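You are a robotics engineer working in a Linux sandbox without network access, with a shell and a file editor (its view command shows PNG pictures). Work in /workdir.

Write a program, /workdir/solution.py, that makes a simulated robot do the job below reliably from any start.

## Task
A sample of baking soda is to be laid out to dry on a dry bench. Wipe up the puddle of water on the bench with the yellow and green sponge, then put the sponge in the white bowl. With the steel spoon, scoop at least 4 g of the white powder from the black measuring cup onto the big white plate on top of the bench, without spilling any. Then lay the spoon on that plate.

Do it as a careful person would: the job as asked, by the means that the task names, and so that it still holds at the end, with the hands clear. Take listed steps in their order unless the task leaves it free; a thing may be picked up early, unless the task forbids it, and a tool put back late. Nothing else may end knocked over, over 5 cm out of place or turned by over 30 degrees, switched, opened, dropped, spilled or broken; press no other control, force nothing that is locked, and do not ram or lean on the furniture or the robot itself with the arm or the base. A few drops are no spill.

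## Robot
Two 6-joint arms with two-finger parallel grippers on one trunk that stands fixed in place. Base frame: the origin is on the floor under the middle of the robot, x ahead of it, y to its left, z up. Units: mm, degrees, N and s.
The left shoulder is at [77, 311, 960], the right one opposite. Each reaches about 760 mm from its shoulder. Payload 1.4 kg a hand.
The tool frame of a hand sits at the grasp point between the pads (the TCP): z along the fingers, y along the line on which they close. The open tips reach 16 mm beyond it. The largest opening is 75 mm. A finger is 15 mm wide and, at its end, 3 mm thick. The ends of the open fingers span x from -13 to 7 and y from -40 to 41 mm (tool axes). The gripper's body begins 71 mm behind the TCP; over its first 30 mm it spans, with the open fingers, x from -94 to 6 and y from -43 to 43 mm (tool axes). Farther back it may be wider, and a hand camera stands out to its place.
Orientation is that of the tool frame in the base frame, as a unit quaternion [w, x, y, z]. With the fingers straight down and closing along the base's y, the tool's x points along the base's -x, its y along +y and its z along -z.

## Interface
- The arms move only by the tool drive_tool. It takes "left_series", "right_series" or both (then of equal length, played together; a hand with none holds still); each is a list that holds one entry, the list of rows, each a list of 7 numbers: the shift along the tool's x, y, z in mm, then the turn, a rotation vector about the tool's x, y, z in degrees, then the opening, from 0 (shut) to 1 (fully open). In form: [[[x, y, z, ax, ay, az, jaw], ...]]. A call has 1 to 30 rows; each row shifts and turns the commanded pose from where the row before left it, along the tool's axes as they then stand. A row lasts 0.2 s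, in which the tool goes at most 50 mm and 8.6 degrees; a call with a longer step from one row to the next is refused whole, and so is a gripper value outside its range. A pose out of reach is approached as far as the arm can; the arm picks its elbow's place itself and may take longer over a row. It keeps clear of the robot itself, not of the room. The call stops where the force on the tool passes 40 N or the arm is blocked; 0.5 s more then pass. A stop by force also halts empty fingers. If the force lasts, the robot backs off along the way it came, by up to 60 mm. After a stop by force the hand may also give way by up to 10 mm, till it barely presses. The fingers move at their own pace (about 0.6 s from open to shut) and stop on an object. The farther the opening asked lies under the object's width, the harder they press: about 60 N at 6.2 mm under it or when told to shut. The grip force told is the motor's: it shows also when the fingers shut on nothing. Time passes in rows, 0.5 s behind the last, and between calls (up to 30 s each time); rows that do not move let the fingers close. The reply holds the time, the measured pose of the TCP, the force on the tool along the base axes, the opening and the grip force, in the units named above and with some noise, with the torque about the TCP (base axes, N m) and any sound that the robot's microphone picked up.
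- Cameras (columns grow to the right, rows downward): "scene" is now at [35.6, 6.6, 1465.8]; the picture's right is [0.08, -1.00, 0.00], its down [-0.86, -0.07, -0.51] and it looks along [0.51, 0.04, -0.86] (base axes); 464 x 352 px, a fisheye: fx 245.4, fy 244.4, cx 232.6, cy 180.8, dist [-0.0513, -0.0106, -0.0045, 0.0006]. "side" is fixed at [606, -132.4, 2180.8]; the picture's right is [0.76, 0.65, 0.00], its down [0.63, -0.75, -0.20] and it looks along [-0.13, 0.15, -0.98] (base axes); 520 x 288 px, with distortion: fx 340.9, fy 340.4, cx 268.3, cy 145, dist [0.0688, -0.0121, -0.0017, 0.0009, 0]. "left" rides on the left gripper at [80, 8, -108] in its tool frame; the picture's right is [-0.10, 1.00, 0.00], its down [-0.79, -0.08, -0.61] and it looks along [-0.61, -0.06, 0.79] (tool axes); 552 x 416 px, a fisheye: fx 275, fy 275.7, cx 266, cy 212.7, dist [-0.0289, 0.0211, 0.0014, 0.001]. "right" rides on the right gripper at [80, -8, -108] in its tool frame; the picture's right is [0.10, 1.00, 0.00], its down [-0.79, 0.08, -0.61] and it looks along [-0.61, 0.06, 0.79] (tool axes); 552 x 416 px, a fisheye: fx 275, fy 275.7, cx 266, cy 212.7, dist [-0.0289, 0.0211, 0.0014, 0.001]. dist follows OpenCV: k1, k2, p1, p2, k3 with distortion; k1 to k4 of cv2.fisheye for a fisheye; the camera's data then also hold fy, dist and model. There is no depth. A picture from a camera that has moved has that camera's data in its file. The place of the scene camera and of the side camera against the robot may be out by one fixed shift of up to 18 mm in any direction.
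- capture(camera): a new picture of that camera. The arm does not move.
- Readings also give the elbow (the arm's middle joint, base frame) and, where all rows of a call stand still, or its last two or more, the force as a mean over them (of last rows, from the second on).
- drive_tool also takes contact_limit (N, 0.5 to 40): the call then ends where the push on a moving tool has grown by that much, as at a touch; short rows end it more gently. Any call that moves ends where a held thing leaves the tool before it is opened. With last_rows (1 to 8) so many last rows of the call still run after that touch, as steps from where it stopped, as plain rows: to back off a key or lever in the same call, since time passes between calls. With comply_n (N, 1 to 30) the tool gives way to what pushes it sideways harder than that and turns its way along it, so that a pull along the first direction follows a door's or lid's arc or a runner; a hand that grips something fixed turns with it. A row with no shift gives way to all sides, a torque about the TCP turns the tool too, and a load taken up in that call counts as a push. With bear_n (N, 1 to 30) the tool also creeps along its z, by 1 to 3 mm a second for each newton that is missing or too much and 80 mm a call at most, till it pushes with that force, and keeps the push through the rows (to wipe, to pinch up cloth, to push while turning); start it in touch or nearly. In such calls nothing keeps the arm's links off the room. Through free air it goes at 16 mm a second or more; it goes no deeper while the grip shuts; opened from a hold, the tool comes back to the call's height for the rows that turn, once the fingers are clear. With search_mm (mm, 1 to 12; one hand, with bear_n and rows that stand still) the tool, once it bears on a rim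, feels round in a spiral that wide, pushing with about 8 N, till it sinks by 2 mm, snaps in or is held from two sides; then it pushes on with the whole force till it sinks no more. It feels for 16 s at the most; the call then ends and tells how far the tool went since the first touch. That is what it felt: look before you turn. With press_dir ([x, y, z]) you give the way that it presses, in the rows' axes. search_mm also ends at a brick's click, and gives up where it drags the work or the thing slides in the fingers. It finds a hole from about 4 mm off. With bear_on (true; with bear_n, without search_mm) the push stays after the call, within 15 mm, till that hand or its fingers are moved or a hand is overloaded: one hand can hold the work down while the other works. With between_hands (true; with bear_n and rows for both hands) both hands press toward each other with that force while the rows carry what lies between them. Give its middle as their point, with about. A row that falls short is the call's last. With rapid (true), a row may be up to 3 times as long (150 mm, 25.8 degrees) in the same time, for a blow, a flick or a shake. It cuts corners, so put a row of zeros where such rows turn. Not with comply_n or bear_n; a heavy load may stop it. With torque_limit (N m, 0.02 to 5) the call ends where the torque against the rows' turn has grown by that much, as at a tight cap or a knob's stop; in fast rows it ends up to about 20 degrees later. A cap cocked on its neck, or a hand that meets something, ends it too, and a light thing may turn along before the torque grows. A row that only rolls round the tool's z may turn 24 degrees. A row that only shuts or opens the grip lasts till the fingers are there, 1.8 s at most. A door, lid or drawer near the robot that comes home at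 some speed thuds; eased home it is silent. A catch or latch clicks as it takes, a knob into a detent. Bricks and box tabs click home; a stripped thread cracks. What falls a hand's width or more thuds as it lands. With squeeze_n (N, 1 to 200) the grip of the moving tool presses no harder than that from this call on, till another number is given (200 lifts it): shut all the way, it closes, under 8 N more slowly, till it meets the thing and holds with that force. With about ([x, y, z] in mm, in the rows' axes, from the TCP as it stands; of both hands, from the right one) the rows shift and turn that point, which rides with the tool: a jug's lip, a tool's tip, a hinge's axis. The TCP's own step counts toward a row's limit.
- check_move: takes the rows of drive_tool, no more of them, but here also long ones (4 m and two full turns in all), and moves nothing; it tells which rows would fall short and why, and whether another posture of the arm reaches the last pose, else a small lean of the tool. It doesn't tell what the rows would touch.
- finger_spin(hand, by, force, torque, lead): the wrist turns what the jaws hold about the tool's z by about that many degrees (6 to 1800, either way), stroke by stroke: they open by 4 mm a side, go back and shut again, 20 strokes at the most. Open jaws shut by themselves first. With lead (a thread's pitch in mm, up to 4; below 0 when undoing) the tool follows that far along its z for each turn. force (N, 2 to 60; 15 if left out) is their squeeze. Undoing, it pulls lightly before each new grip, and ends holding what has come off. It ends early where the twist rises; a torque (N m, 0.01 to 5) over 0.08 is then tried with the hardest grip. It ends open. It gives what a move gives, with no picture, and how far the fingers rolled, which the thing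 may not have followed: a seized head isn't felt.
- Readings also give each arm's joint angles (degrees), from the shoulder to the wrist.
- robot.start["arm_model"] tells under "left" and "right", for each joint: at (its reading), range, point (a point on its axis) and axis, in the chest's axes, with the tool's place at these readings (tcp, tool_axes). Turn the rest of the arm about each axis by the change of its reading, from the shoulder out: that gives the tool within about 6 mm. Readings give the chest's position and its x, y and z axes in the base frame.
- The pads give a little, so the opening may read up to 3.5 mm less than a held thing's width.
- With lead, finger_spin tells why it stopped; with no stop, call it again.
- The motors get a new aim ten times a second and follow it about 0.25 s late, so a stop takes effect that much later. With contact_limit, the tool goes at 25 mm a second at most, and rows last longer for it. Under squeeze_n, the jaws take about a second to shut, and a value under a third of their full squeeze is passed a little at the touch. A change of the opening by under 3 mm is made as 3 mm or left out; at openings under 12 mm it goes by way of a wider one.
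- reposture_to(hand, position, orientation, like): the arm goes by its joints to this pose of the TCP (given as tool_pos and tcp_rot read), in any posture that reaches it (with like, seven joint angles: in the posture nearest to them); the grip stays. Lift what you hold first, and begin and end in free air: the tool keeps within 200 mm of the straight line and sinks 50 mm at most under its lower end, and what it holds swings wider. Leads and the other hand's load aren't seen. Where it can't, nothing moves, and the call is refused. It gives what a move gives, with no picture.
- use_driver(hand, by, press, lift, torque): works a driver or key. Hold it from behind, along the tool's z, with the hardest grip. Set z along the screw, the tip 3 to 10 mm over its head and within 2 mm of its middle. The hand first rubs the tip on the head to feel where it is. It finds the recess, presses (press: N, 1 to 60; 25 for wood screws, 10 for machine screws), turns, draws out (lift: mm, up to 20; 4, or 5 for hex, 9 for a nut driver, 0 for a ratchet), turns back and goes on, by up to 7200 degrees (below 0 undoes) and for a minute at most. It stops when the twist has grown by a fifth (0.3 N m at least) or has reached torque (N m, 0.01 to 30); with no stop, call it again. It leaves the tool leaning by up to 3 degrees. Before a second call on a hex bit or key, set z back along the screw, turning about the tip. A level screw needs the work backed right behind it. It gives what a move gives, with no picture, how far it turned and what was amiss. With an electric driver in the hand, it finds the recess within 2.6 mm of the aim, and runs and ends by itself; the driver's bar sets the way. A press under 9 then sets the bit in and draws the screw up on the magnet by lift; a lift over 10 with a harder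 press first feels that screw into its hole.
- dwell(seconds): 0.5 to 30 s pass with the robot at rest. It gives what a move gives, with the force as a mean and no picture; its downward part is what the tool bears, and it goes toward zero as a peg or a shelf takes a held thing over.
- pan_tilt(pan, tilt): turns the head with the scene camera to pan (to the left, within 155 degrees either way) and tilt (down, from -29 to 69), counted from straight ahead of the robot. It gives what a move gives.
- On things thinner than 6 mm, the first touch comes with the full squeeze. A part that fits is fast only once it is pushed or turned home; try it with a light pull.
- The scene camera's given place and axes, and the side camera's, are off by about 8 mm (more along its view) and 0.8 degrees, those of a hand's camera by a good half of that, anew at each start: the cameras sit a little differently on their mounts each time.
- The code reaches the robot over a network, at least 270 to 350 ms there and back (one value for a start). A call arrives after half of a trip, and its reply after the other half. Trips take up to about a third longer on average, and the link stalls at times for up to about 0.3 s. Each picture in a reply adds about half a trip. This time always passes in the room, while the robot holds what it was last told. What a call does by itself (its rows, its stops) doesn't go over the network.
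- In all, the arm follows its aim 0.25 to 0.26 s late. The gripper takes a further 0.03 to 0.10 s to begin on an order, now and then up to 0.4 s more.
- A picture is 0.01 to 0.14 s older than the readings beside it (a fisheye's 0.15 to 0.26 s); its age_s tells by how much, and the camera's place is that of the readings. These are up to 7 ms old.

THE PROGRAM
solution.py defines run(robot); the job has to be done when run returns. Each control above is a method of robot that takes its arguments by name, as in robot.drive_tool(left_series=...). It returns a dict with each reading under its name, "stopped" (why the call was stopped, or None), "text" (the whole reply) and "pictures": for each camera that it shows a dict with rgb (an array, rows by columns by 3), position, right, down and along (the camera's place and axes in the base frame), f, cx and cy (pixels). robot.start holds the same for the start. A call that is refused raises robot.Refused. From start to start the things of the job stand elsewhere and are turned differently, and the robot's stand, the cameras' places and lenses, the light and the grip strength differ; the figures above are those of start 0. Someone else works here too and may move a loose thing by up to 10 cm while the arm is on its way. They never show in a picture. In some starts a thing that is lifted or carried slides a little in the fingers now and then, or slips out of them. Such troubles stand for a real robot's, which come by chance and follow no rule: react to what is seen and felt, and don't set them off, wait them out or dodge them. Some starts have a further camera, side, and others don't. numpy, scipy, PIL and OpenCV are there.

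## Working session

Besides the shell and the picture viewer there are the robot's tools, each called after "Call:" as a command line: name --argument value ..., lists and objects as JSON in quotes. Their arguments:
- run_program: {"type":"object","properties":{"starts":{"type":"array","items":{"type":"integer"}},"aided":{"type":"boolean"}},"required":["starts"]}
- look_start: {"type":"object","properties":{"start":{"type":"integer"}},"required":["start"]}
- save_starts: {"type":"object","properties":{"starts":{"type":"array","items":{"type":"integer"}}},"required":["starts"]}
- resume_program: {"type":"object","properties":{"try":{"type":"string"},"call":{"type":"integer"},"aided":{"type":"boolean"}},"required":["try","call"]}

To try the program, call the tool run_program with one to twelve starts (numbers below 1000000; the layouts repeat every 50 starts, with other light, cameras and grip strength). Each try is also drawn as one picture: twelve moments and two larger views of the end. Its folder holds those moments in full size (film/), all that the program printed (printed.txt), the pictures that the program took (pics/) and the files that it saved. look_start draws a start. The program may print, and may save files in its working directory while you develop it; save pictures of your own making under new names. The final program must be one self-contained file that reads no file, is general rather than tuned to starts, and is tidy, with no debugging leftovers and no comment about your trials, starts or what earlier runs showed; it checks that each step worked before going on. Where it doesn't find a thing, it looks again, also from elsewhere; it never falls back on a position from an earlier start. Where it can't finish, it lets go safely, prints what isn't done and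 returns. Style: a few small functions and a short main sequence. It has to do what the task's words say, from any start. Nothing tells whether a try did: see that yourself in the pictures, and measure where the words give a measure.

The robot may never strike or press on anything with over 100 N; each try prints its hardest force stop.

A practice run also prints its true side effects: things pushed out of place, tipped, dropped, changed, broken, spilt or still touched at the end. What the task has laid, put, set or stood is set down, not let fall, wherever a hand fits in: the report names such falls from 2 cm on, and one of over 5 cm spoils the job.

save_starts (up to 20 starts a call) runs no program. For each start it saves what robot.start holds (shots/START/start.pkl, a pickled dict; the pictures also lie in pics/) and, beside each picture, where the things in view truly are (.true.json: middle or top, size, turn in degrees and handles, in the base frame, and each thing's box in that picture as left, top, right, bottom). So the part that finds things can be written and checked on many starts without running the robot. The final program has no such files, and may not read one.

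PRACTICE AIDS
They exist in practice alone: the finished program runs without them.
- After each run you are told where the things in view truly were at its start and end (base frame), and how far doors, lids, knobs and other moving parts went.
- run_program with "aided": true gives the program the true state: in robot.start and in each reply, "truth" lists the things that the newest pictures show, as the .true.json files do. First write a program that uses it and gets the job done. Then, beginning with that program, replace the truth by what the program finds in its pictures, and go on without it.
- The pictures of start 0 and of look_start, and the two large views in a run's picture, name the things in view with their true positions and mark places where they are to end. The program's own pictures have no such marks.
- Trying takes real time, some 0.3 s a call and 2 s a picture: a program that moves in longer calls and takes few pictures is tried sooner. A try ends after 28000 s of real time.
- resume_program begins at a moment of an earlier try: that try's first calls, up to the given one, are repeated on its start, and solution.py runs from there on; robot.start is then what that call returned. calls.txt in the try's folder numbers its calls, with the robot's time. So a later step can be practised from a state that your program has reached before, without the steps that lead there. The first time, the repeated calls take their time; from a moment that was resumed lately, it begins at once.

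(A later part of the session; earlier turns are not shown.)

```bash
cd /workdir; cat parts/30_arm.py
```

```text
# ---------------------------------------------------------------- arms

# The room that the hand takes up, in the tool's frame: fingertips, fingers, body, camera and wrist.
HAND = np.vstack([block((-13, 7), (-20, 20), (0, 14)), block((-45, 6), (-35, 35), (-35, -30)),
                  block((-94, 6), (-43, 43), (-101, -71)), block((62, 98), (-26, 26), (-126, -90)),
                  block((-90, 0), (-45, 45), (-200, -120))])
# The bulky end of each tool, in its own frame.
BULKS = {"sponge": block((-48, 48), (-33, 33), (0, 31)), "spoon": ring(22, 6) * [1.6, 1, 1]}
OVERHEAD = BOWL_RIM + 20


class Arm:
    """An arm that learns from its camera how far its readings are off, and moves by true poses."""

    JOINTS = [0, 1, 3, 4, 5, 6]
    FRICTION = np.array([0.25, 0.58, 0.42, 0.22, 0.35, 0.33])  # how far each joint trails its aim
    LEAST_BEND = 27  # of the elbow: a straighter arm follows its aim badly
    # Expected size of each error: six joint zeros, the height, the seams' place, the camera's mount.
    SPREAD = np.array([1, 1, 1, 3, 3, 3, 8, 1000, 4, 4, 8, 0.5, 0.5, 0.5])

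    def __init__(self, robot, side):
        self.robot, self.side, self.reply = robot, side, robot.start
        self.outward = 1 if side == "left" else -1
        model = robot.start["arm_model"][side]
        chest = shift(*robot.start["chest position"])
        self.rest, self.limits, self.axes, points = (
            np.array(model[key], float)[self.JOINTS] for key in ("at", "range", "axis", "point"))
        self.points = apply(chest, points)
        self.rest_tool = chest @ frame(model["tcp"], model["tool_axes"])
        self.errors = np.zeros(len(self.SPREAD))
        self.view, self.sightings, self.open_views, self.tips = None, [], [], None
        self.aim, self.goal, self.lead, self.jaw = self.read_pose(), self.joints(), np.zeros(6), 1.0
        self.load, self.load_width, self.held = None, 0.0, np.eye(4)  # held: the load's pose in the tool's frame

    def read(self, name):
        return np.array(self.reply[f"{self.side}_{name}"], float)

    def joints(self):
        return self.read("joint angles")[self.JOINTS]

    def read_pose(self):
        return frame(self.read("tool_pos"), Rotation.from_quat(np.roll(self.read("tcp_rot"), -1)).as_matrix().T)

    def links(self, joints):
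        """How each link has moved from its place at the start."""
        links = [np.eye(4)]
        for point, axis, angle in zip(self.points, self.axes, joints - self.rest):
            move = turn(*axis * angle)
            move[:3, 3] = point - move[:3, :3] @ point
            links.append(links[-1] @ move)
        return np.array(links[1:])

    def tool_at(self, joints):
        return self.links(joints)[-1] @ self.rest_tool

    def correction(self, joints, errors):
        """Takes a read pose at these joint readings to the true pose."""
        return shift(z=errors[6]) @ self.links(joints + errors[:6])[-1] @ np.linalg.inv(self.links(joints)[-1])

    def pose(self):
        return self.correction(self.joints(), self.errors) @ self.read_pose()

    def bearing(self, pose):
        """The heading from the shoulder to a place."""
        return heading_of(pose[:2, 3] - self.points[0, :2])

    def solve(self, pose, margin=1.5):
        """Joint readings that put the tool truly at a pose; None if it is out of reach."""
        roll = (self.bearing(pose) - heading_of(pose[:2, 1]) - 90) % 360 - 180
        joints = np.array([self.bearing(pose), 40, 100, 60, 90, np.clip(roll, -110, 110)])
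        joints[[0, 5]] *= -self.outward
        low, high = (self.limits + [margin, -margin]).T
        low[2] += self.LEAST_BEND
        high[3] -= 2 * max(self.errors[3], 0)  # a wrist that is bent more than it reads stops short of its range
        before = np.inf
        for _ in range(40):
            links = self.links(joints + self.errors[:6])
            tool = shift(z=self.errors[6]) @ links[-1] @ self.rest_tool
            twist = cv2.Rodrigues(pose[:3, :3] @ tool[:3, :3].T)[0].ravel()
            miss = np.r_[pose[:3, 3] - tool[:3, 3], 200 * twist]
            if np.linalg.norm(miss) < 0.1:
                return joints
            if abs(np.linalg.norm(miss) / before - 1) < 0.03:
                break
            before = np.linalg.norm(miss)
            axes = np.einsum("nij,nj->ni", links[:, :3, :3], self.axes)
            points = np.einsum("nij,nj->ni", links[:, :3, :3], self.points) + links[:, :3, 3]
            slope = np.c_[np.cross(axes, tool[:3, 3] - points), 200 * axes]
            change = np.degrees(np.linalg.solve(slope @ slope.T + 50 * np.eye(6), slope @ miss))
            joints = np.clip(joints + change * min(1, 25 / abs(change).max()), low, high)
        return None

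    def leaned(self, pose, angle, pivot):
        """A tool pose swung about a place so that the fingers point farther away from the shoulder."""
        about = shift(*pivot[:3, 3]) @ turn(z=self.bearing(pivot))
        return about @ turn(y=-angle) @ np.linalg.inv(about) @ pose

    def within_reach(self, pose, pivot=None):
        """A tool pose, leaned no more than the arm needs to reach it."""
        for angle in range(0, 66, 5):
            leaned = self.leaned(pose, angle, pose if pivot is None else pivot)
            if self.solve(leaned, margin=2) is not None:
                return leaned
        raise Trouble(f"the {self.side} arm cannot reach {pose[:3, 3].round()}")

    def raised(self, pose, height=OVERHEAD):
        """A tool pose within reach, lifted till nothing of the hand or its load is under a height."""
        load = [apply(self.held, part) for part in (BULKS[self.load], THINGS[self.load][0])] if self.load else []
        for _ in range(2):
            lowest = apply(pose, np.vstack([HAND, *load]))[:, 2].min()
            pose = self.within_reach(shift(z=max(height - lowest, 0)) @ pose)
        return pose

    def camera_pose(self, joints, given, errors):
        return self.correction(joints, errors) @ given @ shift(*errors[8:11]) @ turn(*errors[11:])

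    def misfit(self, errors):
        misses = [errors / self.SPREAD]
        for joints, given, seen in self.sightings:
            camera = self.camera_pose(joints, given, errors)
            gap = camera[:3, 3] - seen[:3, 3]
            across = (gap[0] + errors[7] + PLANK / 2) % PLANK - PLANK / 2
            misses += [[across / 0.7, gap[2] / 0.7], step_between(camera, seen)[3:] / 0.2]
        if self.tips is not None:
            mount, rays = self.tips
            tips = apply(np.linalg.inv(mount @ shift(*errors[8:11]) @ turn(*errors[11:])), OPEN_TIPS)
            misses.append(np.cross(tips, rays).ravel() / 0.4)
        return np.concatenate(misses)

    def look(self, hide_load=True):
        """A picture with its true camera pose; each one also improves the arm's calibration."""
        view = self.view = View(self.robot.capture(camera=self.side)["pictures"][self.side])
        joints, given = self.joints(), view.pose
        if self.read("finger_gap") > 74 and len(self.open_views) < 5:
            self.open_views.append(view)
            rays = fingertip_rays(self.open_views, self.read_pose())
            if rays is not None:
                self.tips = np.linalg.inv(self.read_pose()) @ given, rays
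        view.pose = self.camera_pose(joints, given, self.errors)
        seen = pose_from_seams(view)
        if seen is not None:
            if not self.sightings:
                self.errors[7] = seen[0, 3] - given[0, 3]
            self.sightings = self.sightings[:6] + self.sightings[6:][-8:] + [(joints, given, seen)]
            self.errors = least_squares(self.misfit, self.errors, loss="soft_l1", f_scale=2,
                                        x_scale=np.minimum(self.SPREAD, 8), max_nfev=12).x
            view.pose = self.camera_pose(joints, given, self.errors)
        view.hide_fingers(self.pose(), self.read("finger_gap"))
        if self.load and hide_load:
            view.hide(apply(self.pose() @ self.held, BULKS[self.load]))
        return view

    def drive(self, aims, **options):
        """Sends one row for each aim, which is a pose as the arm reads it."""
        rows = [[*map(float, step_between(a, b)), self.jaw] for a, b in zip([self.aim, *aims], aims)]
        self.reply, self.aim = self.robot.drive_tool(**{f"{self.side}_series": [rows]}, **options), aims[-1]
        stopped = self.reply["stopped"] or ""
        if stopped:
            self.aim, self.goal = self.read_pose(), self.joints()
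        if self.load and (self.read("finger_gap") < 0.4 * self.load_width or "left the tool" in stopped):
            lost, self.load = self.load, None
            raise Hitch(f"the {lost} slipped out of the fingers")
        if stopped:
            raise Hitch(f"the {self.side} arm was held up")

    def settle(self, **options):
        """Holds still till the arm has stopped swinging and the fingers rest."""
        for _ in range(6):
            joints, gap = self.joints(), self.read("finger_gap")
            self.drive([self.aim] * 3, **options)
            if abs(self.joints() - joints).max() < 0.35 and abs(self.read("finger_gap") - gap) < 1:
                break

    def follow(self, poses, speed=34.0):
        """Moves through true poses at up to speed mm a row; each call eases in and out."""
        knots = [self.goal] + [self.solve(pose, margin=0.5) for pose in poses]
        if any(joints is None for joints in knots):
            raise Trouble(f"the {self.side} arm cannot reach {poses[-1][:3, 3].round()}")
        fine = np.vstack([np.linspace(a, b, 8, endpoint=False) for a, b in zip(knots, knots[1:])] + [knots[-1]])
        tools = [self.tool_at(joints) for joints in fine]
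        shifts, turns = np.linalg.norm(np.reshape([*map(step_between, tools, tools[1:])], (-1, 2, 3)), axis=-1).T
        way = np.r_[0, np.cumsum(np.max([shifts, 6 * turns, 11 * abs(np.diff(fine[:, 2]))], 0) + 1e-6)]
        calls = int(way[-1] / speed / 25) + 1
        rows = np.arange(int(way[-1] / speed / calls) + 5) + 1
        pace = np.r_[0, np.cumsum(np.tile(np.minimum(rows, rows[::-1]).clip(max=5), calls))]
        path = np.transpose([np.interp(pace / pace[-1] * way[-1], way, column) for column in fine.T])
        for part in np.split(path[1:], calls):
            aims = []
            for joints in part:
                self.lead = np.clip(self.lead + 3 * (joints - self.goal), -self.FRICTION, self.FRICTION)
                self.goal = joints
                aims.append(self.tool_at(joints + self.lead))
            self.drive(aims)
        self.settle()
        miss = self.goal - self.joints()
        if abs(miss).max() < 2:  # the next rows make up for a part of what the arm has sagged
            self.aim = self.tool_at(self.goal + self.lead - 0.4 * miss)

    def travel(self, goal, height=OVERHEAD, speed=34.0):
        """Rises above the things on the bench, moves over and comes down to a pose."""
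        start = self.pose()
        if distance(start, goal) < 25 and abs(step_between(start, goal)[3:]).max() < 25:
            return self.follow([goal], speed)
        ends = [self.solve(self.raised(pose, height)) for pose in (start, goal)]
        way = [self.correction(joints, self.errors) @ self.tool_at(joints) for joints in np.linspace(*ends, 5)]
        self.follow([self.raised(pose, height) for pose in way] + [goal], speed)

    def grip(self, opening, squeeze=200):
        """Sets the opening and gives the one that the fingers come to."""
        self.jaw = opening / 75
        self.settle(squeeze_n=squeeze)
        return float(self.read("finger_gap"))
```

```bash
cd /workdir; cat parts/40_job.py; cat dev/dbg.py dev/main.py dev/short.sh
```

```text
# ---------------------------------------------------------------- the job

# The room that things take up, as upright cylinders: place along the thing's x, radius and top.
CYLINDERS = {"plate": [(0, PLATE_RADIUS, PLATE_RIM)], "bowl": [(0, BOWL_RADIUS, BOWL_RIM)],
             "cup": [(0, CUP_RADIUS, CUP_RIM), (52, 12, CUP_RIM), (70, 12, CUP_RIM), (86, 12, CUP_RIM)]}
# How each tool is gripped: opening on the way down, squeeze in N, and the least and most it then measures.
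GRIPS = {"sponge": (75, 9, 25, 68), "spoon": (34, 200, 3.5, 16)}
SPOON_TIP = shift(31.3, 0, 14)
# Ways of the spoon's tip: out from the shoulder, ahead of the thing's middle, above the bench, and its pitch.
SCOOPING = np.array([(0, 55, 100, 0), (0, 12, 74, 30), (0, 8, 52, 48), (0, 3, 30, 59), (0, 5, 12, 57), (0, 15, 8, 49),
                     (0, 26, 8, 43), (0, 29, 17, 35), (0, 30, 32, 25), (0, 29, 46, 17), (0, 28, 60, 10),
                     (0, 26, 78, 2), (0, 24, 112, -6)])
TIPPING = np.array([(-20, 10, 112, -6), (-5, 0, 64, 10), (8, 0, 40, 27), (15, 0, 28, 44), (15, 0, 25, 58),
                    (15, 0, 24, 71), (15, 0, 24, 83)])
BESIDE_HEAP = [(-95, 60, 100, 0)]
LAYING = [(-42, 66, 80, 9), (-42, 66, 16, 9)]
LEAST_GRAMS = 4.0


def grasps(arm, thing, place):
    """Tool poses that grasp a thing, each with how little it is liked."""
    if thing == "sponge":
        for lean, tilt, flip in product((0, 7, 14, 21, 28), (-28, -14, 0, 14), (0, 180)):
            yield 2 * lean + tilt / 2, arm.leaned(place @ hand(0, 0, 26, flip, tilt), lean, place @ shift(z=26))
    else:
        for tilt, twist, flip in product((30, 20, 10, 0, -10, -25), (0, -5, 5, -10, 10), (0, 180)):
            yield abs(twist) * 3 + abs(tilt - 26) + flip, place @ hand(-80, 0, 17 + tilt / 15, flip + twist, tilt)


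def sponge_at(arm, place):
    """The tool pose that holds the sponge flat on a place, with the camera toward that place's x."""
    return place @ hand(0, 0, 26, 0, np.degrees(np.arcsin(arm.held[0, 2])))


def spoon_at(arm, tip, lean=0):
    """The tool pose that puts the tip of the held spoon at a pose."""
    return arm.leaned(tip @ np.linalg.inv(arm.held @ SPOON_TIP), lean, tip)


class Job:
    """The two arms, the places where things were last seen, and the steps of the job."""

    def __init__(self, robot):
        self.robot, self.places = robot, {}
        self.puddle, self.scoops = None, 0
        self.arms = [Arm(robot, "left"), Arm(robot, "right")]
        self.to_do = [self.wipe_up_the_puddle, self.put_the_sponge_in_the_bowl,
                      self.spoon_powder_onto_the_plate, self.lay_the_spoon_on_the_plate]

    # ------------------------------------------------------------ looking

    def park(self, arm):
        arm.travel(arm.within_reach(hand(250, 1.42 * arm.points[0, 1], BENCH + 200, 180)))

    def survey(self, things, pan=0):
        """Notes roughly where the head's camera sees things, with the hands out of its way."""
        for arm in self.arms:
            if not arm.load:
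                self.park(arm)
        self.robot.pan_tilt(pan=pan, tilt=55)
        view = View(self.robot.capture(camera="scene")["pictures"]["scene"])
        for thing in things:
            if thing == "puddle":
                wet = find_puddle(view, shift(400), 450)
                score, pose = (0, None) if wet is None else (1, shift(*wet.mean(0)))
            else:
                score, pose = search(view, thing, (350, 0), 480)
            if score > 0.15:
                self.places[thing] = pose

    def leads(self, arm, thing):
        """Places to look for a thing: where it was, where the head sees it now, then all over the bench."""
        for pan in (None, 0, 25 * arm.outward):
            if pan is not None:
                self.survey([thing], float(pan))
            place = self.places.pop(thing, None)
            if place is not None and distance(place, shift(*arm.points[0])) < 760:
                yield place
        for y, x in product(arm.points[0, 1] * np.array([0.9, 0.3, 1.4, -0.2]), (340, 520)):
            yield shift(x, y, BENCH)

    def spot(self, view, thing, near):
        """Finds a thing in a picture, without taking the plate's well for the bowl."""
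        place = find(view, thing, near)
        if thing == "bowl" and place is not None and "plate" in self.places:
            return place if distance(place, self.places["plate"]) > 100 else None
        return place

    def look(self, arm):
        """A picture from a hand; crockery that it shows to have been moved is noted at its new place."""
        view = arm.look()
        for thing in [thing for thing in CYLINDERS if thing in self.places]:
            if distance(self.places[thing], view.pose) < 330:
                place = self.spot(view, thing, self.places[thing])
                if place is not None and distance(place, self.places[thing]) > 20:
                    self.places[thing] = place
        return view

    def look_at(self, arm, place, away=130):
        """A picture from above a place, past the fingers and what they hold."""
        place = shift(*place[:2, 3], BENCH + 20) @ turn(z=arm.bearing(place))
        if arm.load == "spoon":
            above = spoon_at(arm, place @ turn(z=-95 * arm.outward) @ shift(30, 0, 90))
        else:
            above = place @ hand(*((-15, 180 * arm.outward) if arm.load else (0, 0)), away, 180)
        arm.travel(arm.raised(arm.within_reach(above, place)), speed=14 if arm.load == "spoon" else 34)
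        return self.look(arm)

    def locate(self, arm, thing):
        """Finds a thing with an arm's own camera, so that the arm's errors cancel out."""
        for place in self.leads(arm, thing):
            for _ in range(3):
                before, view = place, self.look_at(arm, place, 240 if thing == "plate" else 140)
                if thing == "puddle":
                    self.puddle = find_puddle(view, place, 200)
                    place = None if self.puddle is None else shift(*self.puddle.mean(0))
                else:
                    place = self.spot(view, thing, place)
                if place is None:
                    break
                if distance(place, before) < 45:
                    self.places[thing] = place
                    return
        raise Trouble(f"the {thing} is nowhere to be seen")

    def approach(self, arm, thing, plan, slack, **travel):
        """Goes to the first pose of a plan and looks; plans anew till the thing is where it was expected."""
        for _ in range(6):
            arm.travel(plan()[0], **travel)
            before = self.places[thing]
            place = self.spot(self.look(arm), thing, before)
            if place is None:
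                self.locate(arm, thing)
                arm.travel(plan()[0], **travel)
            else:
                self.places[thing] = place
            if distance(self.places[thing], before) < slack:
                return plan()
        raise Trouble(f"the {thing} does not stay in one place")

    # ------------------------------------------------------------ planning

    def clearance(self, points, apart_from=None):
        """How near points come to the crockery."""
        gaps = [np.inf]
        for thing in CYLINDERS.keys() & self.places.keys() - {apart_from}:
            for along, radius, top in CYLINDERS[thing]:
                across = np.linalg.norm(points[:, :2] - apply(self.places[thing], [along, 0, 0])[:2], axis=1)
                gaps.append(np.hypot(np.maximum(across - radius, 0), np.maximum(points[:, 2] - top, 0)).min())
        return min(gaps)

    def strain(self, arm, pose, inside=None):
        """Zero for a tool pose with room to spare, more for a tight one, infinite for one that cannot be."""
        room = self.clearance(apply(pose, HAND), inside)
        return max(14 - room, 0) ** 2 / 3 if room > 2 and arm.solve(pose, margin=3) is not None else np.inf

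    def plan_grasp(self, arm, thing):
        """The pose above a thing and the pose that grasps it."""
        place = self.places[thing]
        cost, grasp = min(((cost + self.strain(arm, grasp), grasp) for cost, grasp in grasps(arm, thing, place)),
                          key=lambda each: each[0])
        if cost == np.inf:
            raise Trouble(f"the {arm.side} arm has no way to grasp the {thing}")
        return arm.within_reach(shift(z=48) @ grasp), grasp

    def plan_bowl(self, arm):
        bowl = self.places["bowl"]
        goal = arm.within_reach(sponge_at(arm, shift(*bowl[:2, 3], BENCH + 27) @ turn(z=arm.bearing(bowl) + 180)))
        return arm.raised(goal, OVERHEAD + 5), goal

    def plan_spoon(self, arm, thing, way):
        """Tool poses that take the spoon's tip along a way over a round thing.

        The spoon's heading and lean are free: they are chosen for reach and room, and to change little."""
        place = shift(*self.places[thing][:3, 3]) @ turn(z=arm.bearing(self.places[thing]))
        options = np.array(list(product(range(52, 141, 7), range(0, 31, 5))))
        changes = ((options[:, None] - options) ** 2).sum(-1) / (5 if thing == "cup" else 40)
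        costs, paths = abs(options[:, 0] - 85) / 10, [[]] * len(options)
        for out, ahead, height, pitch in way:
            tip = shift(ahead, 0, height) @ turn(y=pitch)
            poses = [spoon_at(arm, place @ shift(out) @ turn(z=-heading * arm.outward) @ tip, lean)
                     for heading, lean in options]
            paths = [paths[before] + [pose] for before, pose in zip((costs + changes).argmin(1), poses)]
            costs = (costs + changes).min(1) + options[:, 1] ** 2 / (10 if pitch < 15 else 40)
            costs += [self.strain(arm, pose, "plate" if thing == "plate" else None) for pose in poses]
        if costs.min() == np.inf:
            raise Trouble(f"the {arm.side} arm has no way to take the spoon to the {thing}")
        return paths[costs.argmin()]

    # ------------------------------------------------------------ handling

    def pick_up(self, arm, tool):
        opening, squeeze, least, most = GRIPS[tool]
        self.locate(arm, tool)
        arm.grip(opening)
        above, grasp = self.approach(arm, tool, lambda: self.plan_grasp(arm, tool), 6)
        arm.follow([arm.within_reach(shift(z=22) @ grasp), grasp], 12)
        width = arm.grip(0, squeeze)
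        if not least < width < most:
            self.let_go(arm, opening)
            raise Hitch(f"the fingers missed the {tool}")
        grasp = np.linalg.inv(self.places[tool]) @ arm.pose()  # the pads have squared the tool up
        grasp = hand(grasp[0, 3], 0, grasp[2, 3], 180 * (grasp[0, 0] < 0), np.degrees(np.arcsin(grasp[2, 0])))
        arm.load, arm.load_width, arm.held = tool, width, np.linalg.inv(grasp)
        arm.follow([above], 12)

    def let_go(self, arm, opening):
        arm.load = None
        arm.grip(opening)
        arm.follow([arm.within_reach(shift(z=65) @ arm.pose())], 15)

    def set_down(self, arm, place):
        pose = arm.within_reach(place @ np.linalg.inv(arm.held))
        arm.travel(arm.within_reach(shift(z=40) @ pose), speed=14)
        arm.follow([pose], 8)
        self.let_go(arm, GRIPS[arm.load][0])

    def sight_spoon(self, arm):
        """Measures how the spoon sits in the fingers, which shows only against bare wood."""
        cup, front = self.places["cup"], self.places["spoon"][0, 3]
        spots = [shift(*cup[:2, 3] + 125 * unit(angle), BENCH) for angle in range(0, 360, 30)]
        spots.sort(key=lambda spot: abs(spot[0, 3] - front - 30) / 8 + max(front - spot[0, 3], 0)
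                   - min(self.clearance(spot[None, :3, 3]), 60))
        tips = [spot @ turn(z=arm.bearing(spot) - 85 * arm.outward) @ shift(0, 0, 100) for spot in spots]
        poses = [min((spoon_at(arm, tip, lean) for lean in (0, 10, 20)), key=lambda pose: self.strain(arm, pose))
                 for tip in tips]
        for pose in [pose for pose in poses if self.strain(arm, pose) < np.inf][:5]:
            arm.travel(pose, CUP_RIM + 20)
            held = spoon_in_hand(arm.look(hide_load=False), arm.pose(), arm.held)
            if held is not None:
                arm.held = held
                return
        raise Trouble("the spoon does not sit right in the fingers")

    def is_dry(self, arm):
        points, wet = wetness(self.look_at(arm, self.places["puddle"], 110), self.places["puddle"], 130)
        wet = wet[np.all((points >= self.puddle.min(0) - 10) & (points <= self.puddle.max(0) + 10), -1)]
        return np.isnan(wet).mean() < 0.3 and np.mean(wet > 0.045) < 0.02

    def is_put_away(self, arm, tool):
        if tool == "sponge":
            return sponge_in_bowl(self.look_at(arm, self.places["bowl"]), self.places["bowl"])
        return spoon_on_plate(self.look_at(arm, self.places["plate"], 170), self.places["plate"])

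    # ------------------------------------------------------------ steps

    def wipe_up_the_puddle(self, arm):
        """Strokes along the planks, over the puddle and a little beyond, till the bench looks dry."""
        low, high = self.puddle.min(0), self.puddle.max(0)
        lanes = np.linspace(low[0] + 24, max(high[0] - 24, low[0] + 25), int((high[0] - low[0]) / 50) + 1)
        self.look_at(arm, self.places["puddle"], 110)
        for depth in (5, 6, 7, 8):
            path = []
            for number, x in enumerate([*lanes, *lanes[::-1]]):
                places = [shift(x, y, BENCH - depth) @ turn(z=180) for y in np.arange(low[1] - 25, high[1] + 35, 10)]
                places = [place for place in places if self.clearance(apply(place, BULKS["sponge"])) > 10]
                path += [sponge_at(arm, place) for place in (places if number % 2 else places[::-1])]
            if not path:
                break
            arm.travel(shift(z=25) @ path[0])
            arm.follow(path, 12)
            arm.follow([shift(z=30) @ path[-1]], 12)
            if self.is_dry(arm):
                return True
        return False

    def put_the_sponge_in_the_bowl(self, arm):
        arm.follow(self.approach(arm, "bowl", lambda: self.plan_bowl(arm), 10), 10)
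        self.let_go(arm, 70)

    def spoon_powder_onto_the_plate(self, arm):
        """Scoops and tips till the heap on the plate is well over the least amount."""
        for beside in (0, 28, -28, 0)[self.scoops:]:
            self.sight_spoon(arm)
            path = self.approach(arm, "cup", lambda: self.plan_spoon(arm, "cup", SCOOPING), 5, height=CUP_RIM + 20)
            arm.follow(path[1:], 8)
            path = self.approach(arm, "plate", lambda: self.plan_spoon(arm, "plate", TIPPING + [0, beside, 0, 0]), 20,
                                 height=CUP_RIM + 20, speed=12)
            arm.follow(path[1:], 10)
            self.scoops += 1
            arm.follow(path[-2::-1], 20)
            self.approach(arm, "plate", lambda: self.plan_spoon(arm, "plate", BESIDE_HEAP), 20, height=CUP_RIM + 20)
            grams = powder_grams(arm.view, self.places["plate"])
            print(f"About {grams:.0f} g of powder are on the plate.")
            if grams > 2 * LEAST_GRAMS:
                return True
        return False

    def lay_the_spoon_on_the_plate(self, arm):
        path = self.approach(arm, "plate", lambda: self.plan_spoon(arm, "plate", LAYING), 10, height=PLATE_RIM + 15)
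        arm.follow(path, 8)
        self.let_go(arm, 26)

    def choose_arms(self):
        """A first look round; gives the arm on the sponge's side of the bench, then the other."""
        for arm in self.arms:
            arm.look()
        self.survey([*THINGS, "puddle"])
        sides = {"sponge": 1, "bowl": 1, "puddle": 1, "plate": 0, "spoon": -1, "cup": -1}
        return self.arms[::1 if sum(sides[thing] * place[1, 3] for thing, place in self.places.items()) >= 0 else -1]

    def use(self, arm, tool, things):
        """Does the next two steps, working with a tool and putting it away; takes it up again if it is lost."""
        work, put_away = self.to_do[:2]
        used = False
        for _ in range(8):
            try:
                while things:
                    self.locate(arm, things[0])
                    things = things[1:]
                if not arm.load:
                    if used and self.is_put_away(arm, tool):
                        self.to_do.remove(put_away)
                        break
                    self.pick_up(arm, tool)
                if not used and work(arm):
                    self.to_do.remove(work)
                used = True
                put_away(arm)
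            except Hitch as hitch:
                print(f"Trying again, as {hitch}.")
        if work in self.to_do or put_away in self.to_do:
            raise Trouble(f"the work with the {tool} has not come out right")
        self.park(arm)

    def give_up(self):
        """Puts a held tool back where it was found and takes the hands away."""
        for arm in self.arms:
            with suppress(Trouble, self.robot.Refused):
                if arm.load:
                    self.set_down(arm, self.places[arm.load])
                self.park(arm)


def run(robot):
    job = Job(robot)
    try:
        wiper, scooper = job.choose_arms()
        job.use(wiper, "sponge", ["plate", "bowl", "puddle"])
        job.use(scooper, "spoon", ["plate", "cup"])
        print("The job is done.")
    except (Trouble, robot.Refused) as trouble:
        print(f"Stopping, as {trouble}.")
        for step in job.to_do:
            print("Not done:", step.__name__.replace("_", " "))
        job.give_up()


# ---- development only
import pickle as _pk, time as _tm
np.set_printoptions(precision=1, suppress=True, linewidth=170)
LOG=[]
_look=Arm.look; _SEEN=[None]; _pfs=pose_from_seams
def pose_from_seams(v):
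    _SEEN[0]=_pfs(v); return _SEEN[0]
def _look2(self,**k):
    t=_tm.process_time(); v=_look(self,**k); v.seen=_SEEN[0]
    LOG.append(dict(side=self.side,rgb=v.rgb.astype(np.uint8),pose=v.pose,tool=self.pose(),seen=v.seen,t=self.reply['time_s'],focus=v.focus,centre=v.centre,radii=v.radii,gap=self.read('finger_gap'),held=self.held,load=self.load,errors=self.errors.copy(),hide=k.get('hide_load',True)))
    if VLOOK or v.seen is None:
        if v.seen is None: print('  look',len(LOG)-1,self.side,'no seams')
        else:
            g=v.pose[:3,3]-v.seen[:3,3]; print('  look',len(LOG)-1,self.side,'res',np.array([(g[0]+self.errors[7]+PLANK/2)%PLANK-PLANK/2,g[2]]),step_between(v.pose,v.seen)[3:],'err',self.errors,self.tips is not None,round(_tm.process_time()-t,1))
    return v
Arm.look=_look2
VERB=True; VLOOK=False
def dump(): _pk.dump(LOG,open('log.pkl','wb'))
def show(a,msg=''):
    p=a.pose(); print(msg,'t',a.reply['time_s'],'pos',p[:3,3],'lag',a.read_pose()[:3,3]-a.aim[:3,3],step_between(a.aim,a.read_pose())[3:],'F',a.read('force'),'gap',a.read('finger_gap'),a.read('gripper_force'),a.reply['stopped'])
def tru(robot,name):
    for t in (robot.start.get('truth') or []):
        if name in t['name']: return t
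def go(a,p,msg='',**k):
    a.follow([p],**k); print(msg,'miss',a.pose()[:3,3]-p[:3,3],step_between(p,a.pose())[3:],a.reply['stopped'] or '')
def ph(p): return np.r_[p[:3,3],heading_of(p[:3,0])] if p is not None else None
import os as _os, json as _js
class Rec:
    """Logs calls; replays the first calls of an earlier try when /workdir/resume.json exists."""
    def __init__(s,robot,old=None,n=0):
        s.robot=robot; s.Refused=getattr(robot,'Refused',Exception); s.old=[]; s.n=0
        if old is None and _os.path.exists('/workdir/resume.json'):
            old,n=_js.load(open('/workdir/resume.json'))
        if old:
            s.old=_pk.load(open(f'/workdir/runs/{old}/calls.pkl','rb'))[:n+1]
        s.log=[s.old[0] if s.old else ('start',{},s.pack(robot.start))]; s.start=s.unpack(s.log[0][2])
    def pack(s,r):
        r=dict(r); r['pictures']={c:{**p,'rgb':cv2.imencode('.png',p['rgb'])[1]} for c,p in r.get('pictures',{}).items()}; return r
    def unpack(s,r):
        r=dict(r); r['pictures']={c:{**p,'rgb':cv2.imdecode(p['rgb'],1)} for c,p in r['pictures'].items()}; return r
    def __getattr__(s,name):
        def call(**k):
            s.n+=1
            if s.n<len(s.old):
                assert s.old[s.n][0]==name,(s.n,name,s.old[s.n][0]); s.log.append(s.old[s.n]); return s.unpack(s.old[s.n][2])
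            if s.robot is None: raise EOFError(f'end of record at call {s.n}')
            r=getattr(s.robot,name)(**k); s.log.append((name,k,s.pack(r))); return r
        return call
    def save(s): _pk.dump(s.log,open('calls.pkl','wb'))
def recorded(f):
    def run(robot):
        global ROB
        ROB=robot if isinstance(robot,Rec) else Rec(robot)
        try: f(ROB)
        finally:
            if ROB.robot is not None: ROB.save(); dump()
    return run
run=recorded(run)
import builtins as _b, sys as _sys
_LOGF=[]
def print(*a):
    if ROB.robot is None: return _b.print(*a)
    with open('log.txt','a') as f: _b.print(*a,file=f)
    if str(a[0])[:1].isupper() or 'again' in str(a[0]): _b.print(*a)
_follow=Arm.follow
def _f(s,poses,speed=34.0):
    import traceback
    try: return _follow(s,poses,speed)
    finally:
        if VERB:
            p=s.pose(); print(f"[{ROB.n}] {s.reply['time_s']:.0f}s",'/'.join(f.name for f in traceback.extract_stack()[:-1] if f.name in dir(Job) and f.name!='use')[-40:],s.side[0],p[:3,3].round(),'miss',(p[:3,3]-poses[-1][:3,3]).round(),'F',s.read('force').round(),'gap',s.read('finger_gap'),s.reply['stopped'] or '')
Arm.follow=_f
_fit=fit_outline; _search=search; _L={}
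def fit_outline(*a,**k):
    r=_fit(*a,**k); _L['fit']=r; _L['best']=max(_L.get('best',0),r[1]); return r
def search(*a,**k):
    r=_search(*a,**k); _L['search']=r; return r
_find=find
def find(view,thing,near,*a):
    r=_find(view,thing,near,*a); print('   find' if _sys._getframe(2).f_code.co_name!='look' else '      also',thing,'view',len(LOG)-1,ph(_L['fit'][0]),round(float(_L['search'][0]),2),round(float(_L['fit'][1]),2),'OK' if r is not None else 'NONE'); return r
_sih=spoon_in_hand
def spoon_in_hand(*a):
    _L['best']=0; r=_sih(*a); print('   inhand view',len(LOG)-1,round(float(_L['best']),2),None if r is None else step_between(a[2]@SPOON_TIP,r@SPOON_TIP)); return r
_dry=Job.is_dry
def _d(s,arm):
    r=_dry(s,arm); points,wet=wetness(arm.view,s.places['puddle'],130); wet=wet[np.all((points>=s.puddle.min(0)-10)&(points<=s.puddle.max(0)+10),-1)]
    print('   dry?',r,round(np.isnan(wet).mean(),2),np.nanpercentile(wet,[50,90,98,100])*100); return r
Job.is_dry=_d
_sib=sponge_in_bowl
def sponge_in_bowl(view,bowl):
    print('   green view',len(LOG)-1,round(float((view.sample(grid(bowl[:2,3],48,BOWL_RIM-10,2.0),view.tones["green"]+view.tones["yellow"])>0.4).mean()),2)); return _sib(view,bowl)
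_drive=Arm.drive
def _dr(s,aims,**k):
    try: return _drive(s,aims,**k)
    finally:
        if s.reply['stopped']: print('   STOP',ROB.n,s.reply['stopped'][:70],s.pose()[:3,3].round())
Arm.drive=_dr
#!/bin/sh
# usage: short.sh run from-pattern
sed -n "/$2/,/${3:-ZZZ}/p" /workdir/runs/$1/log.txt | grep -v 'also.*NONE' | sed 's/spoon_powder_onto_the_plate/scoop/; s/put_the_sponge_in_the_bowl/bowl/; s/lay_the_spoon_on_the_plate/lay/; s/wipe_up_the_puddle/wipe/; s/  */ /g' | cut -c1-130
```

View /workdir/runs/034_start42/film.png

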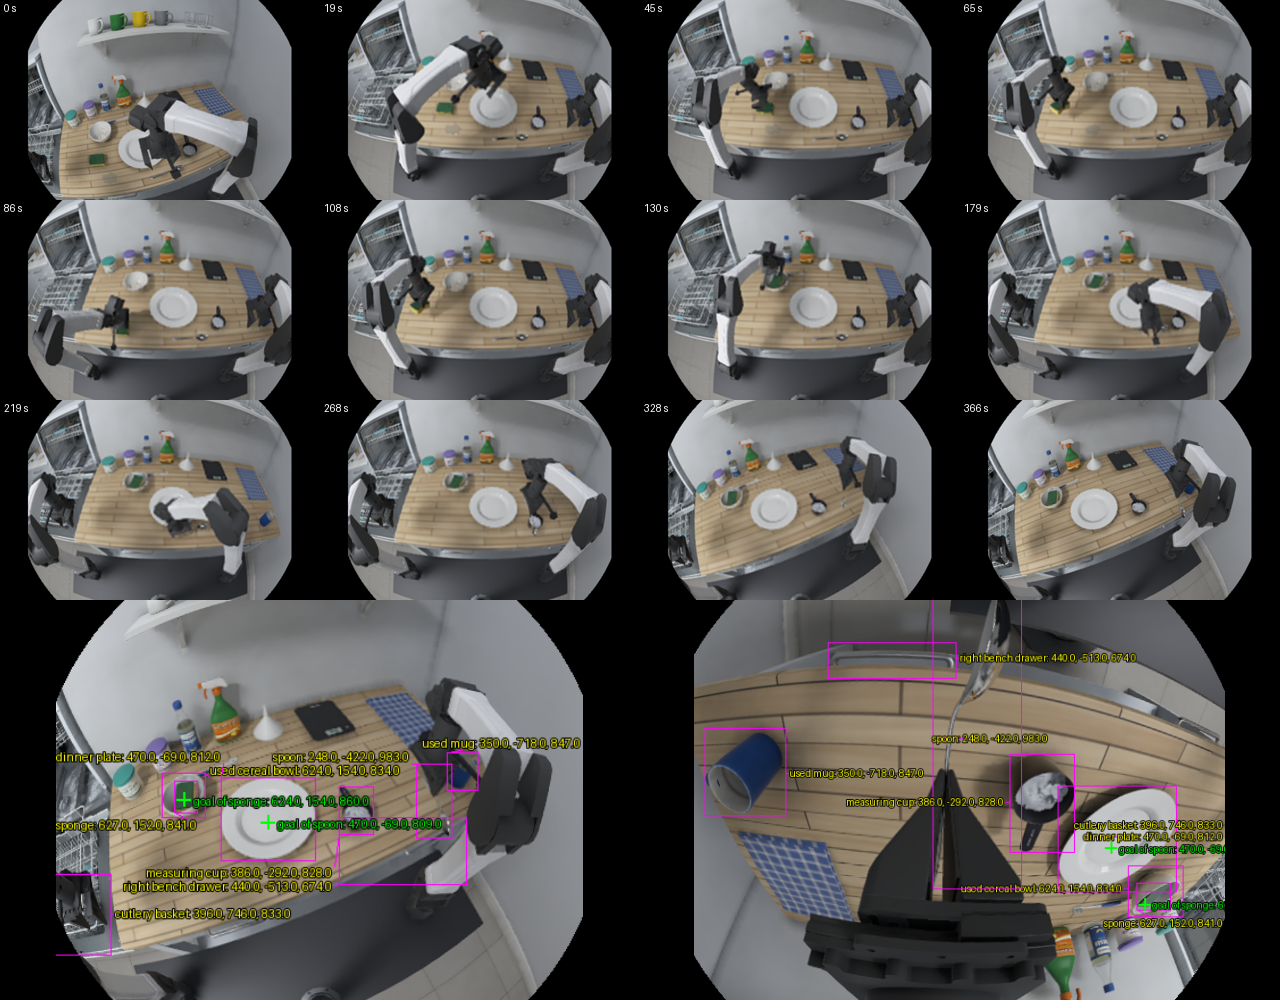

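```bash
cd /workdir; dev/short.sh 034_start42 "find spoon" | head -70
```

```text
 find spoon view 13 [ 279.2 -211. 800. -89.1] 0.7 0.93 OK
[72] 171s pick_up/approach r [ 279. -132. 868.] miss [ 1. -1. 1.] F [ 0. -1. 1.] gap 33.7 
 also plate view 14 [467.2 -65.8 800. 3.3] 0.55 0.62 OK
 find spoon view 14 [ 335.5 -221. 800. -86.8] 0.75 0.95 OK
[76] 186s pick_up/approach r [ 331. -143. 866.] miss [ 0. -2. 1.] F [-0. 0. 3.] gap 33.7 
 also plate view 15 [468. -71.3 800. 2.1] 0.79 0.87 OK
 find spoon view 15 [ 334.7 -223.3 800. -87.5] 0.69 0.95 OK
[82] 216s pick_up r [ 330. -146. 830.] miss [-1. -3. 12.] F [-1. -0. 7.] gap 33.7 
[86] 223s pick_up r [ 333. -143. 865.] miss [ 1. 1. -1.] F [ 0. 0. -2.] gap 6.9 
[89] 236s scoop/sight_spoon r [ 294. -528. 905.] miss [-4. -0. -5.] F [ 2. -0. 0.] gap 6.9 
 inhand view 16 0.98 [ -1.3 -4.8 -1.4 -24. 4.1 -2.7]
[92] 242s scoop/approach r [ 352. -363. 899.] miss [ 2. -2. -1.] F [-3. 1. 0.] gap 6.9 
 also cup view 17 [ 348.3 -306.1 800. -9.1] 0.67 0.97 OK
 find cup view 17 [ 348.3 -306.1 800. -9.1] 0.67 0.97 OK
[96] 262s scoop r [ 337. -358. 884.] miss [ 20. 24. -16.] F [-1. 0. 2.] gap 1.7 
Trying again, as the spoon slipped out of the fingers.
[98] 270s pick_up/locate/look_at r [ 335. -223. 962.] miss [0. 0. 2.] F [-1. -1. -2.] gap 1.7 
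 also plate view 18 [467.7 -65.6 800. 0.3] 0.82 1.0 OK
 also cup view 18 [ 354.2 -289.8 800. 2.1] 0.71 1.0 OK
 find spoon view 18 [ 222.6 -203.9 800. 179.4] 0.37 0.29 NONE
[101] 275s pick_up/locate/leads/survey/park l [ 246. 425. 1000.] miss [-4. -1. 0.] F [-1. 0. -0.] gap 70.3 
[103] 280s pick_up/locate/leads/survey/park r [ 248. -427. 1000.] miss [-2. -1. 0.] F [ 3. -0. -0.] gap 1.7 
[107] 286s pick_up/locate/leads/survey/park l [ 247. 425. 1000.] miss [-3. -1. 0.] F [-2. -0. -2.] gap 70.3 
[109] 289s pick_up/locate/leads/survey/park r [ 247. -427. 1000.] miss [-3. -1. 0.] F [ 1. -1. -1.] gap 1.7 
[113] 296s pick_up/locate/look_at r [ 342. -268. 958.] miss [ 2. 2. -2.] F [-3. -1. -0.] gap 1.7 
 also plate view 19 [466.8 -67.1 800. 0.4] 0.82 1.0 OK
 also cup view 19 [ 354.3 -290.6 800. 2. ] 0.68 0.99 OK
 find spoon view 19 [ 309.4 -232.6 800. -1.7] 0.26 0.22 NONE
[116] 304s pick_up/locate/look_at r [ 496. -272. 960.] miss [ 0. -1. 2.] F [-4. 0. -2.] gap 1.7 
 also plate view 20 [469.4 -64.9 800. -0.1] 0.7 0.98 OK
 find spoon view 20 [ 487.2 -234.6 800. 9.6] 0.34 0.33 NONE
[119] 312s pick_up/locate/look_at r [340. -91. 958.] miss [-0. -1. -2.] F [ 4. 2. -0.] gap 1.7 
 also plate view 21 [467.9 -65.3 800. 0.2] 0.8 1.0 OK
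 also cup view 21 [ 353.2 -289.1 800. 1.9] 0.74 0.97 OK
 find spoon view 21 [ 296.9 -75.2 800. -126.4] 0.24 0.23 NONE
[122] 319s pick_up/locate/look_at r [ 488. -105. 957.] miss [ 1. -0. 2.] F [-7. -2. -3.] gap 1.7 
 also plate view 22 [470.4 -65. 800. -0.1] 0.8 1.0 OK
 find spoon view 22 [ 648. -150. 800. -100.] 0.05 0.0 NONE
[125] 328s pick_up/locate/look_at r [ 340. -418. 959.] miss [-0. 2. -1.] F [ 3. -1. 0.] gap 1.7 
 also cup view 23 [ 354.2 -293.4 800. 1.8] 0.72 1.0 OK
 find spoon view 23 [ 327.3 -370.4 800. -21.8] 0.38 0.33 NONE
[128] 337s pick_up/locate/look_at r [ 496. -415. 960.] miss [-1. -1. 2.] F [-3. 0. -0.] gap 1.7 
 find spoon view 24 [ 448.3 -356.2 800. 148.3] 0.38 0.33 NONE
[131] 346s pick_up/locate/look_at r [325. 42. 955.] miss [-1. 1. -3.] F [3. 4. 1.] gap 1.7 
 also plate view 25 [471.7 -65.8 800. -0. ] 0.72 1.0 OK
 find spoon view 25 [ 295.5 36.4 800. -139.9] 0.31 0.4 NONE
[134] 352s pick_up/locate/look_at r [475. 24. 948.] miss [1. 0. 1.] F [-6. -5. -2.] gap 1.7 
 also plate view 26 [472. -65.8 800. 0.1] 0.81 0.97 OK
 find spoon view 26 [ 604. 198. 800. -108.] 0.35 0.0 NONE
Stopping, as the spoon is nowhere to be seen.
Not done: spoon powder onto the plate
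Not done: lay the spoon on the plate
[137] 358s give_up/park l [ 248. 426. 1001.] miss [-2. -0. 1.] F [-3. -2. -2.] gap 70.3 
[139] 366s give_up/park r [ 252. -425. 999.] miss [ 2. 1. -1.] F [ 2. -0. 0.] gap 1.7 
```

```bash
cd /workdir; cat dev/path.py; cat dev/vs.py; sed -n 74,100p runs/034_start42/calls.txt | cut -c1-150; python3 dev/vs.py 034_start42 2 1 13,14,15,16
```

```text
exec(open('/workdir/dev/lib.py').read())
def trace(run,side):
    """per call: commanded aims (read frame)"""
    C=pickle.load(open(f'/workdir/runs/{run}/calls.pkl','rb'))
    class F: start=C[0][2]
    a=Arm(F,side); aim=a.read_pose(); out={}; L=iter(views(run).L); cur=None
    for n,(name,k,r) in enumerate(C):
        if name=='capture' and k['camera']!='scene':
            d=next(L)
            if d['side']==side: cur=d
        if name=='drive_tool' and side+'_series' in k:
            aims=[]
            for row in k[side+'_series'][0]: aim=aim@shift(*row[:3])@turn(*row[3:6]); aims.append(aim)
            a.reply=r; out[n]=dict(aims=aims,view=cur,joints=a.joints(),read=a.read_pose(),F=a.read('force'),stopped=r['stopped'],t=r['time_s'])
            if r['stopped']: aim=a.read_pose()
    return a,out
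if __name__=='__main__':
    a,T=trace(sys.argv[1],sys.argv[2])
    for n in range(int(sys.argv[3]),int(sys.argv[4])):
        if n not in T: continue
        t=T[n]; v=t['view']
        for k,p in enumerate(t['aims']):
            if k%3==2 or k==len(t['aims'])-1:
                j=a.solve(p,-1); tip=a.correction(j,v['errors'])@p@v['held']@SPOON_TIP
                print(n,k+1,j,'tip',tip[:3,3],'pitch',round(-np.degrees(np.arcsin(tip[2,0]))),'head',round(heading_of(tip[:3,1])-90),'roll',round(np.degrees(np.arcsin(tip[2,1]))))
        tip=a.correction(t['joints'],v['errors'])@t['read']@v['held']@SPOON_TIP
        print('   got',t['joints'],'tip',tip[:3,3],'F',t['F'])
exec(open('/workdir/dev/lib.py').read())
# vs.py run ncols scale k,k,k [x0,y0,x1,y1]
V=views(sys.argv[1]); sc=float(sys.argv[3]); x0,y0,x1,y1=eval(sys.argv[5]) if len(sys.argv)>5 else (0,0,552,416)
tile([label(cv2.resize(V.L[k]['rgb'][y0:y1,x0:x1],None,fx=sc,fy=sc,interpolation=cv2.INTER_CUBIC if sc>1 else cv2.INTER_AREA),k) for k in eval('['+sys.argv[4]+']')],int(sys.argv[2]))
74 179.0 s drive_tool
75 184.2 s drive_tool
76 185.6 s drive_tool
77 185.9 s capture
78 194.9 s drive_tool
79 201.5 s drive_tool
80 208.1 s drive_tool
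81 214.7 s drive_tool
82 216.1 s drive_tool
83 217.7 s drive_tool
84 219.1 s drive_tool
85 221.5 s drive_tool
86 222.8 s drive_tool
87 228.7 s drive_tool
88 234.5 s drive_tool
89 235.9 s drive_tool
90 236.2 s capture
91 240.9 s drive_tool
92 242.3 s drive_tool
93 242.6 s capture
94 250.2 s drive_tool
95 256.1 s drive_tool
96 261.9 s drive_tool
97 268.1 s drive_tool
98 269.5 s drive_tool
99 269.8 s capture
100 274.0 s drive_tool
```

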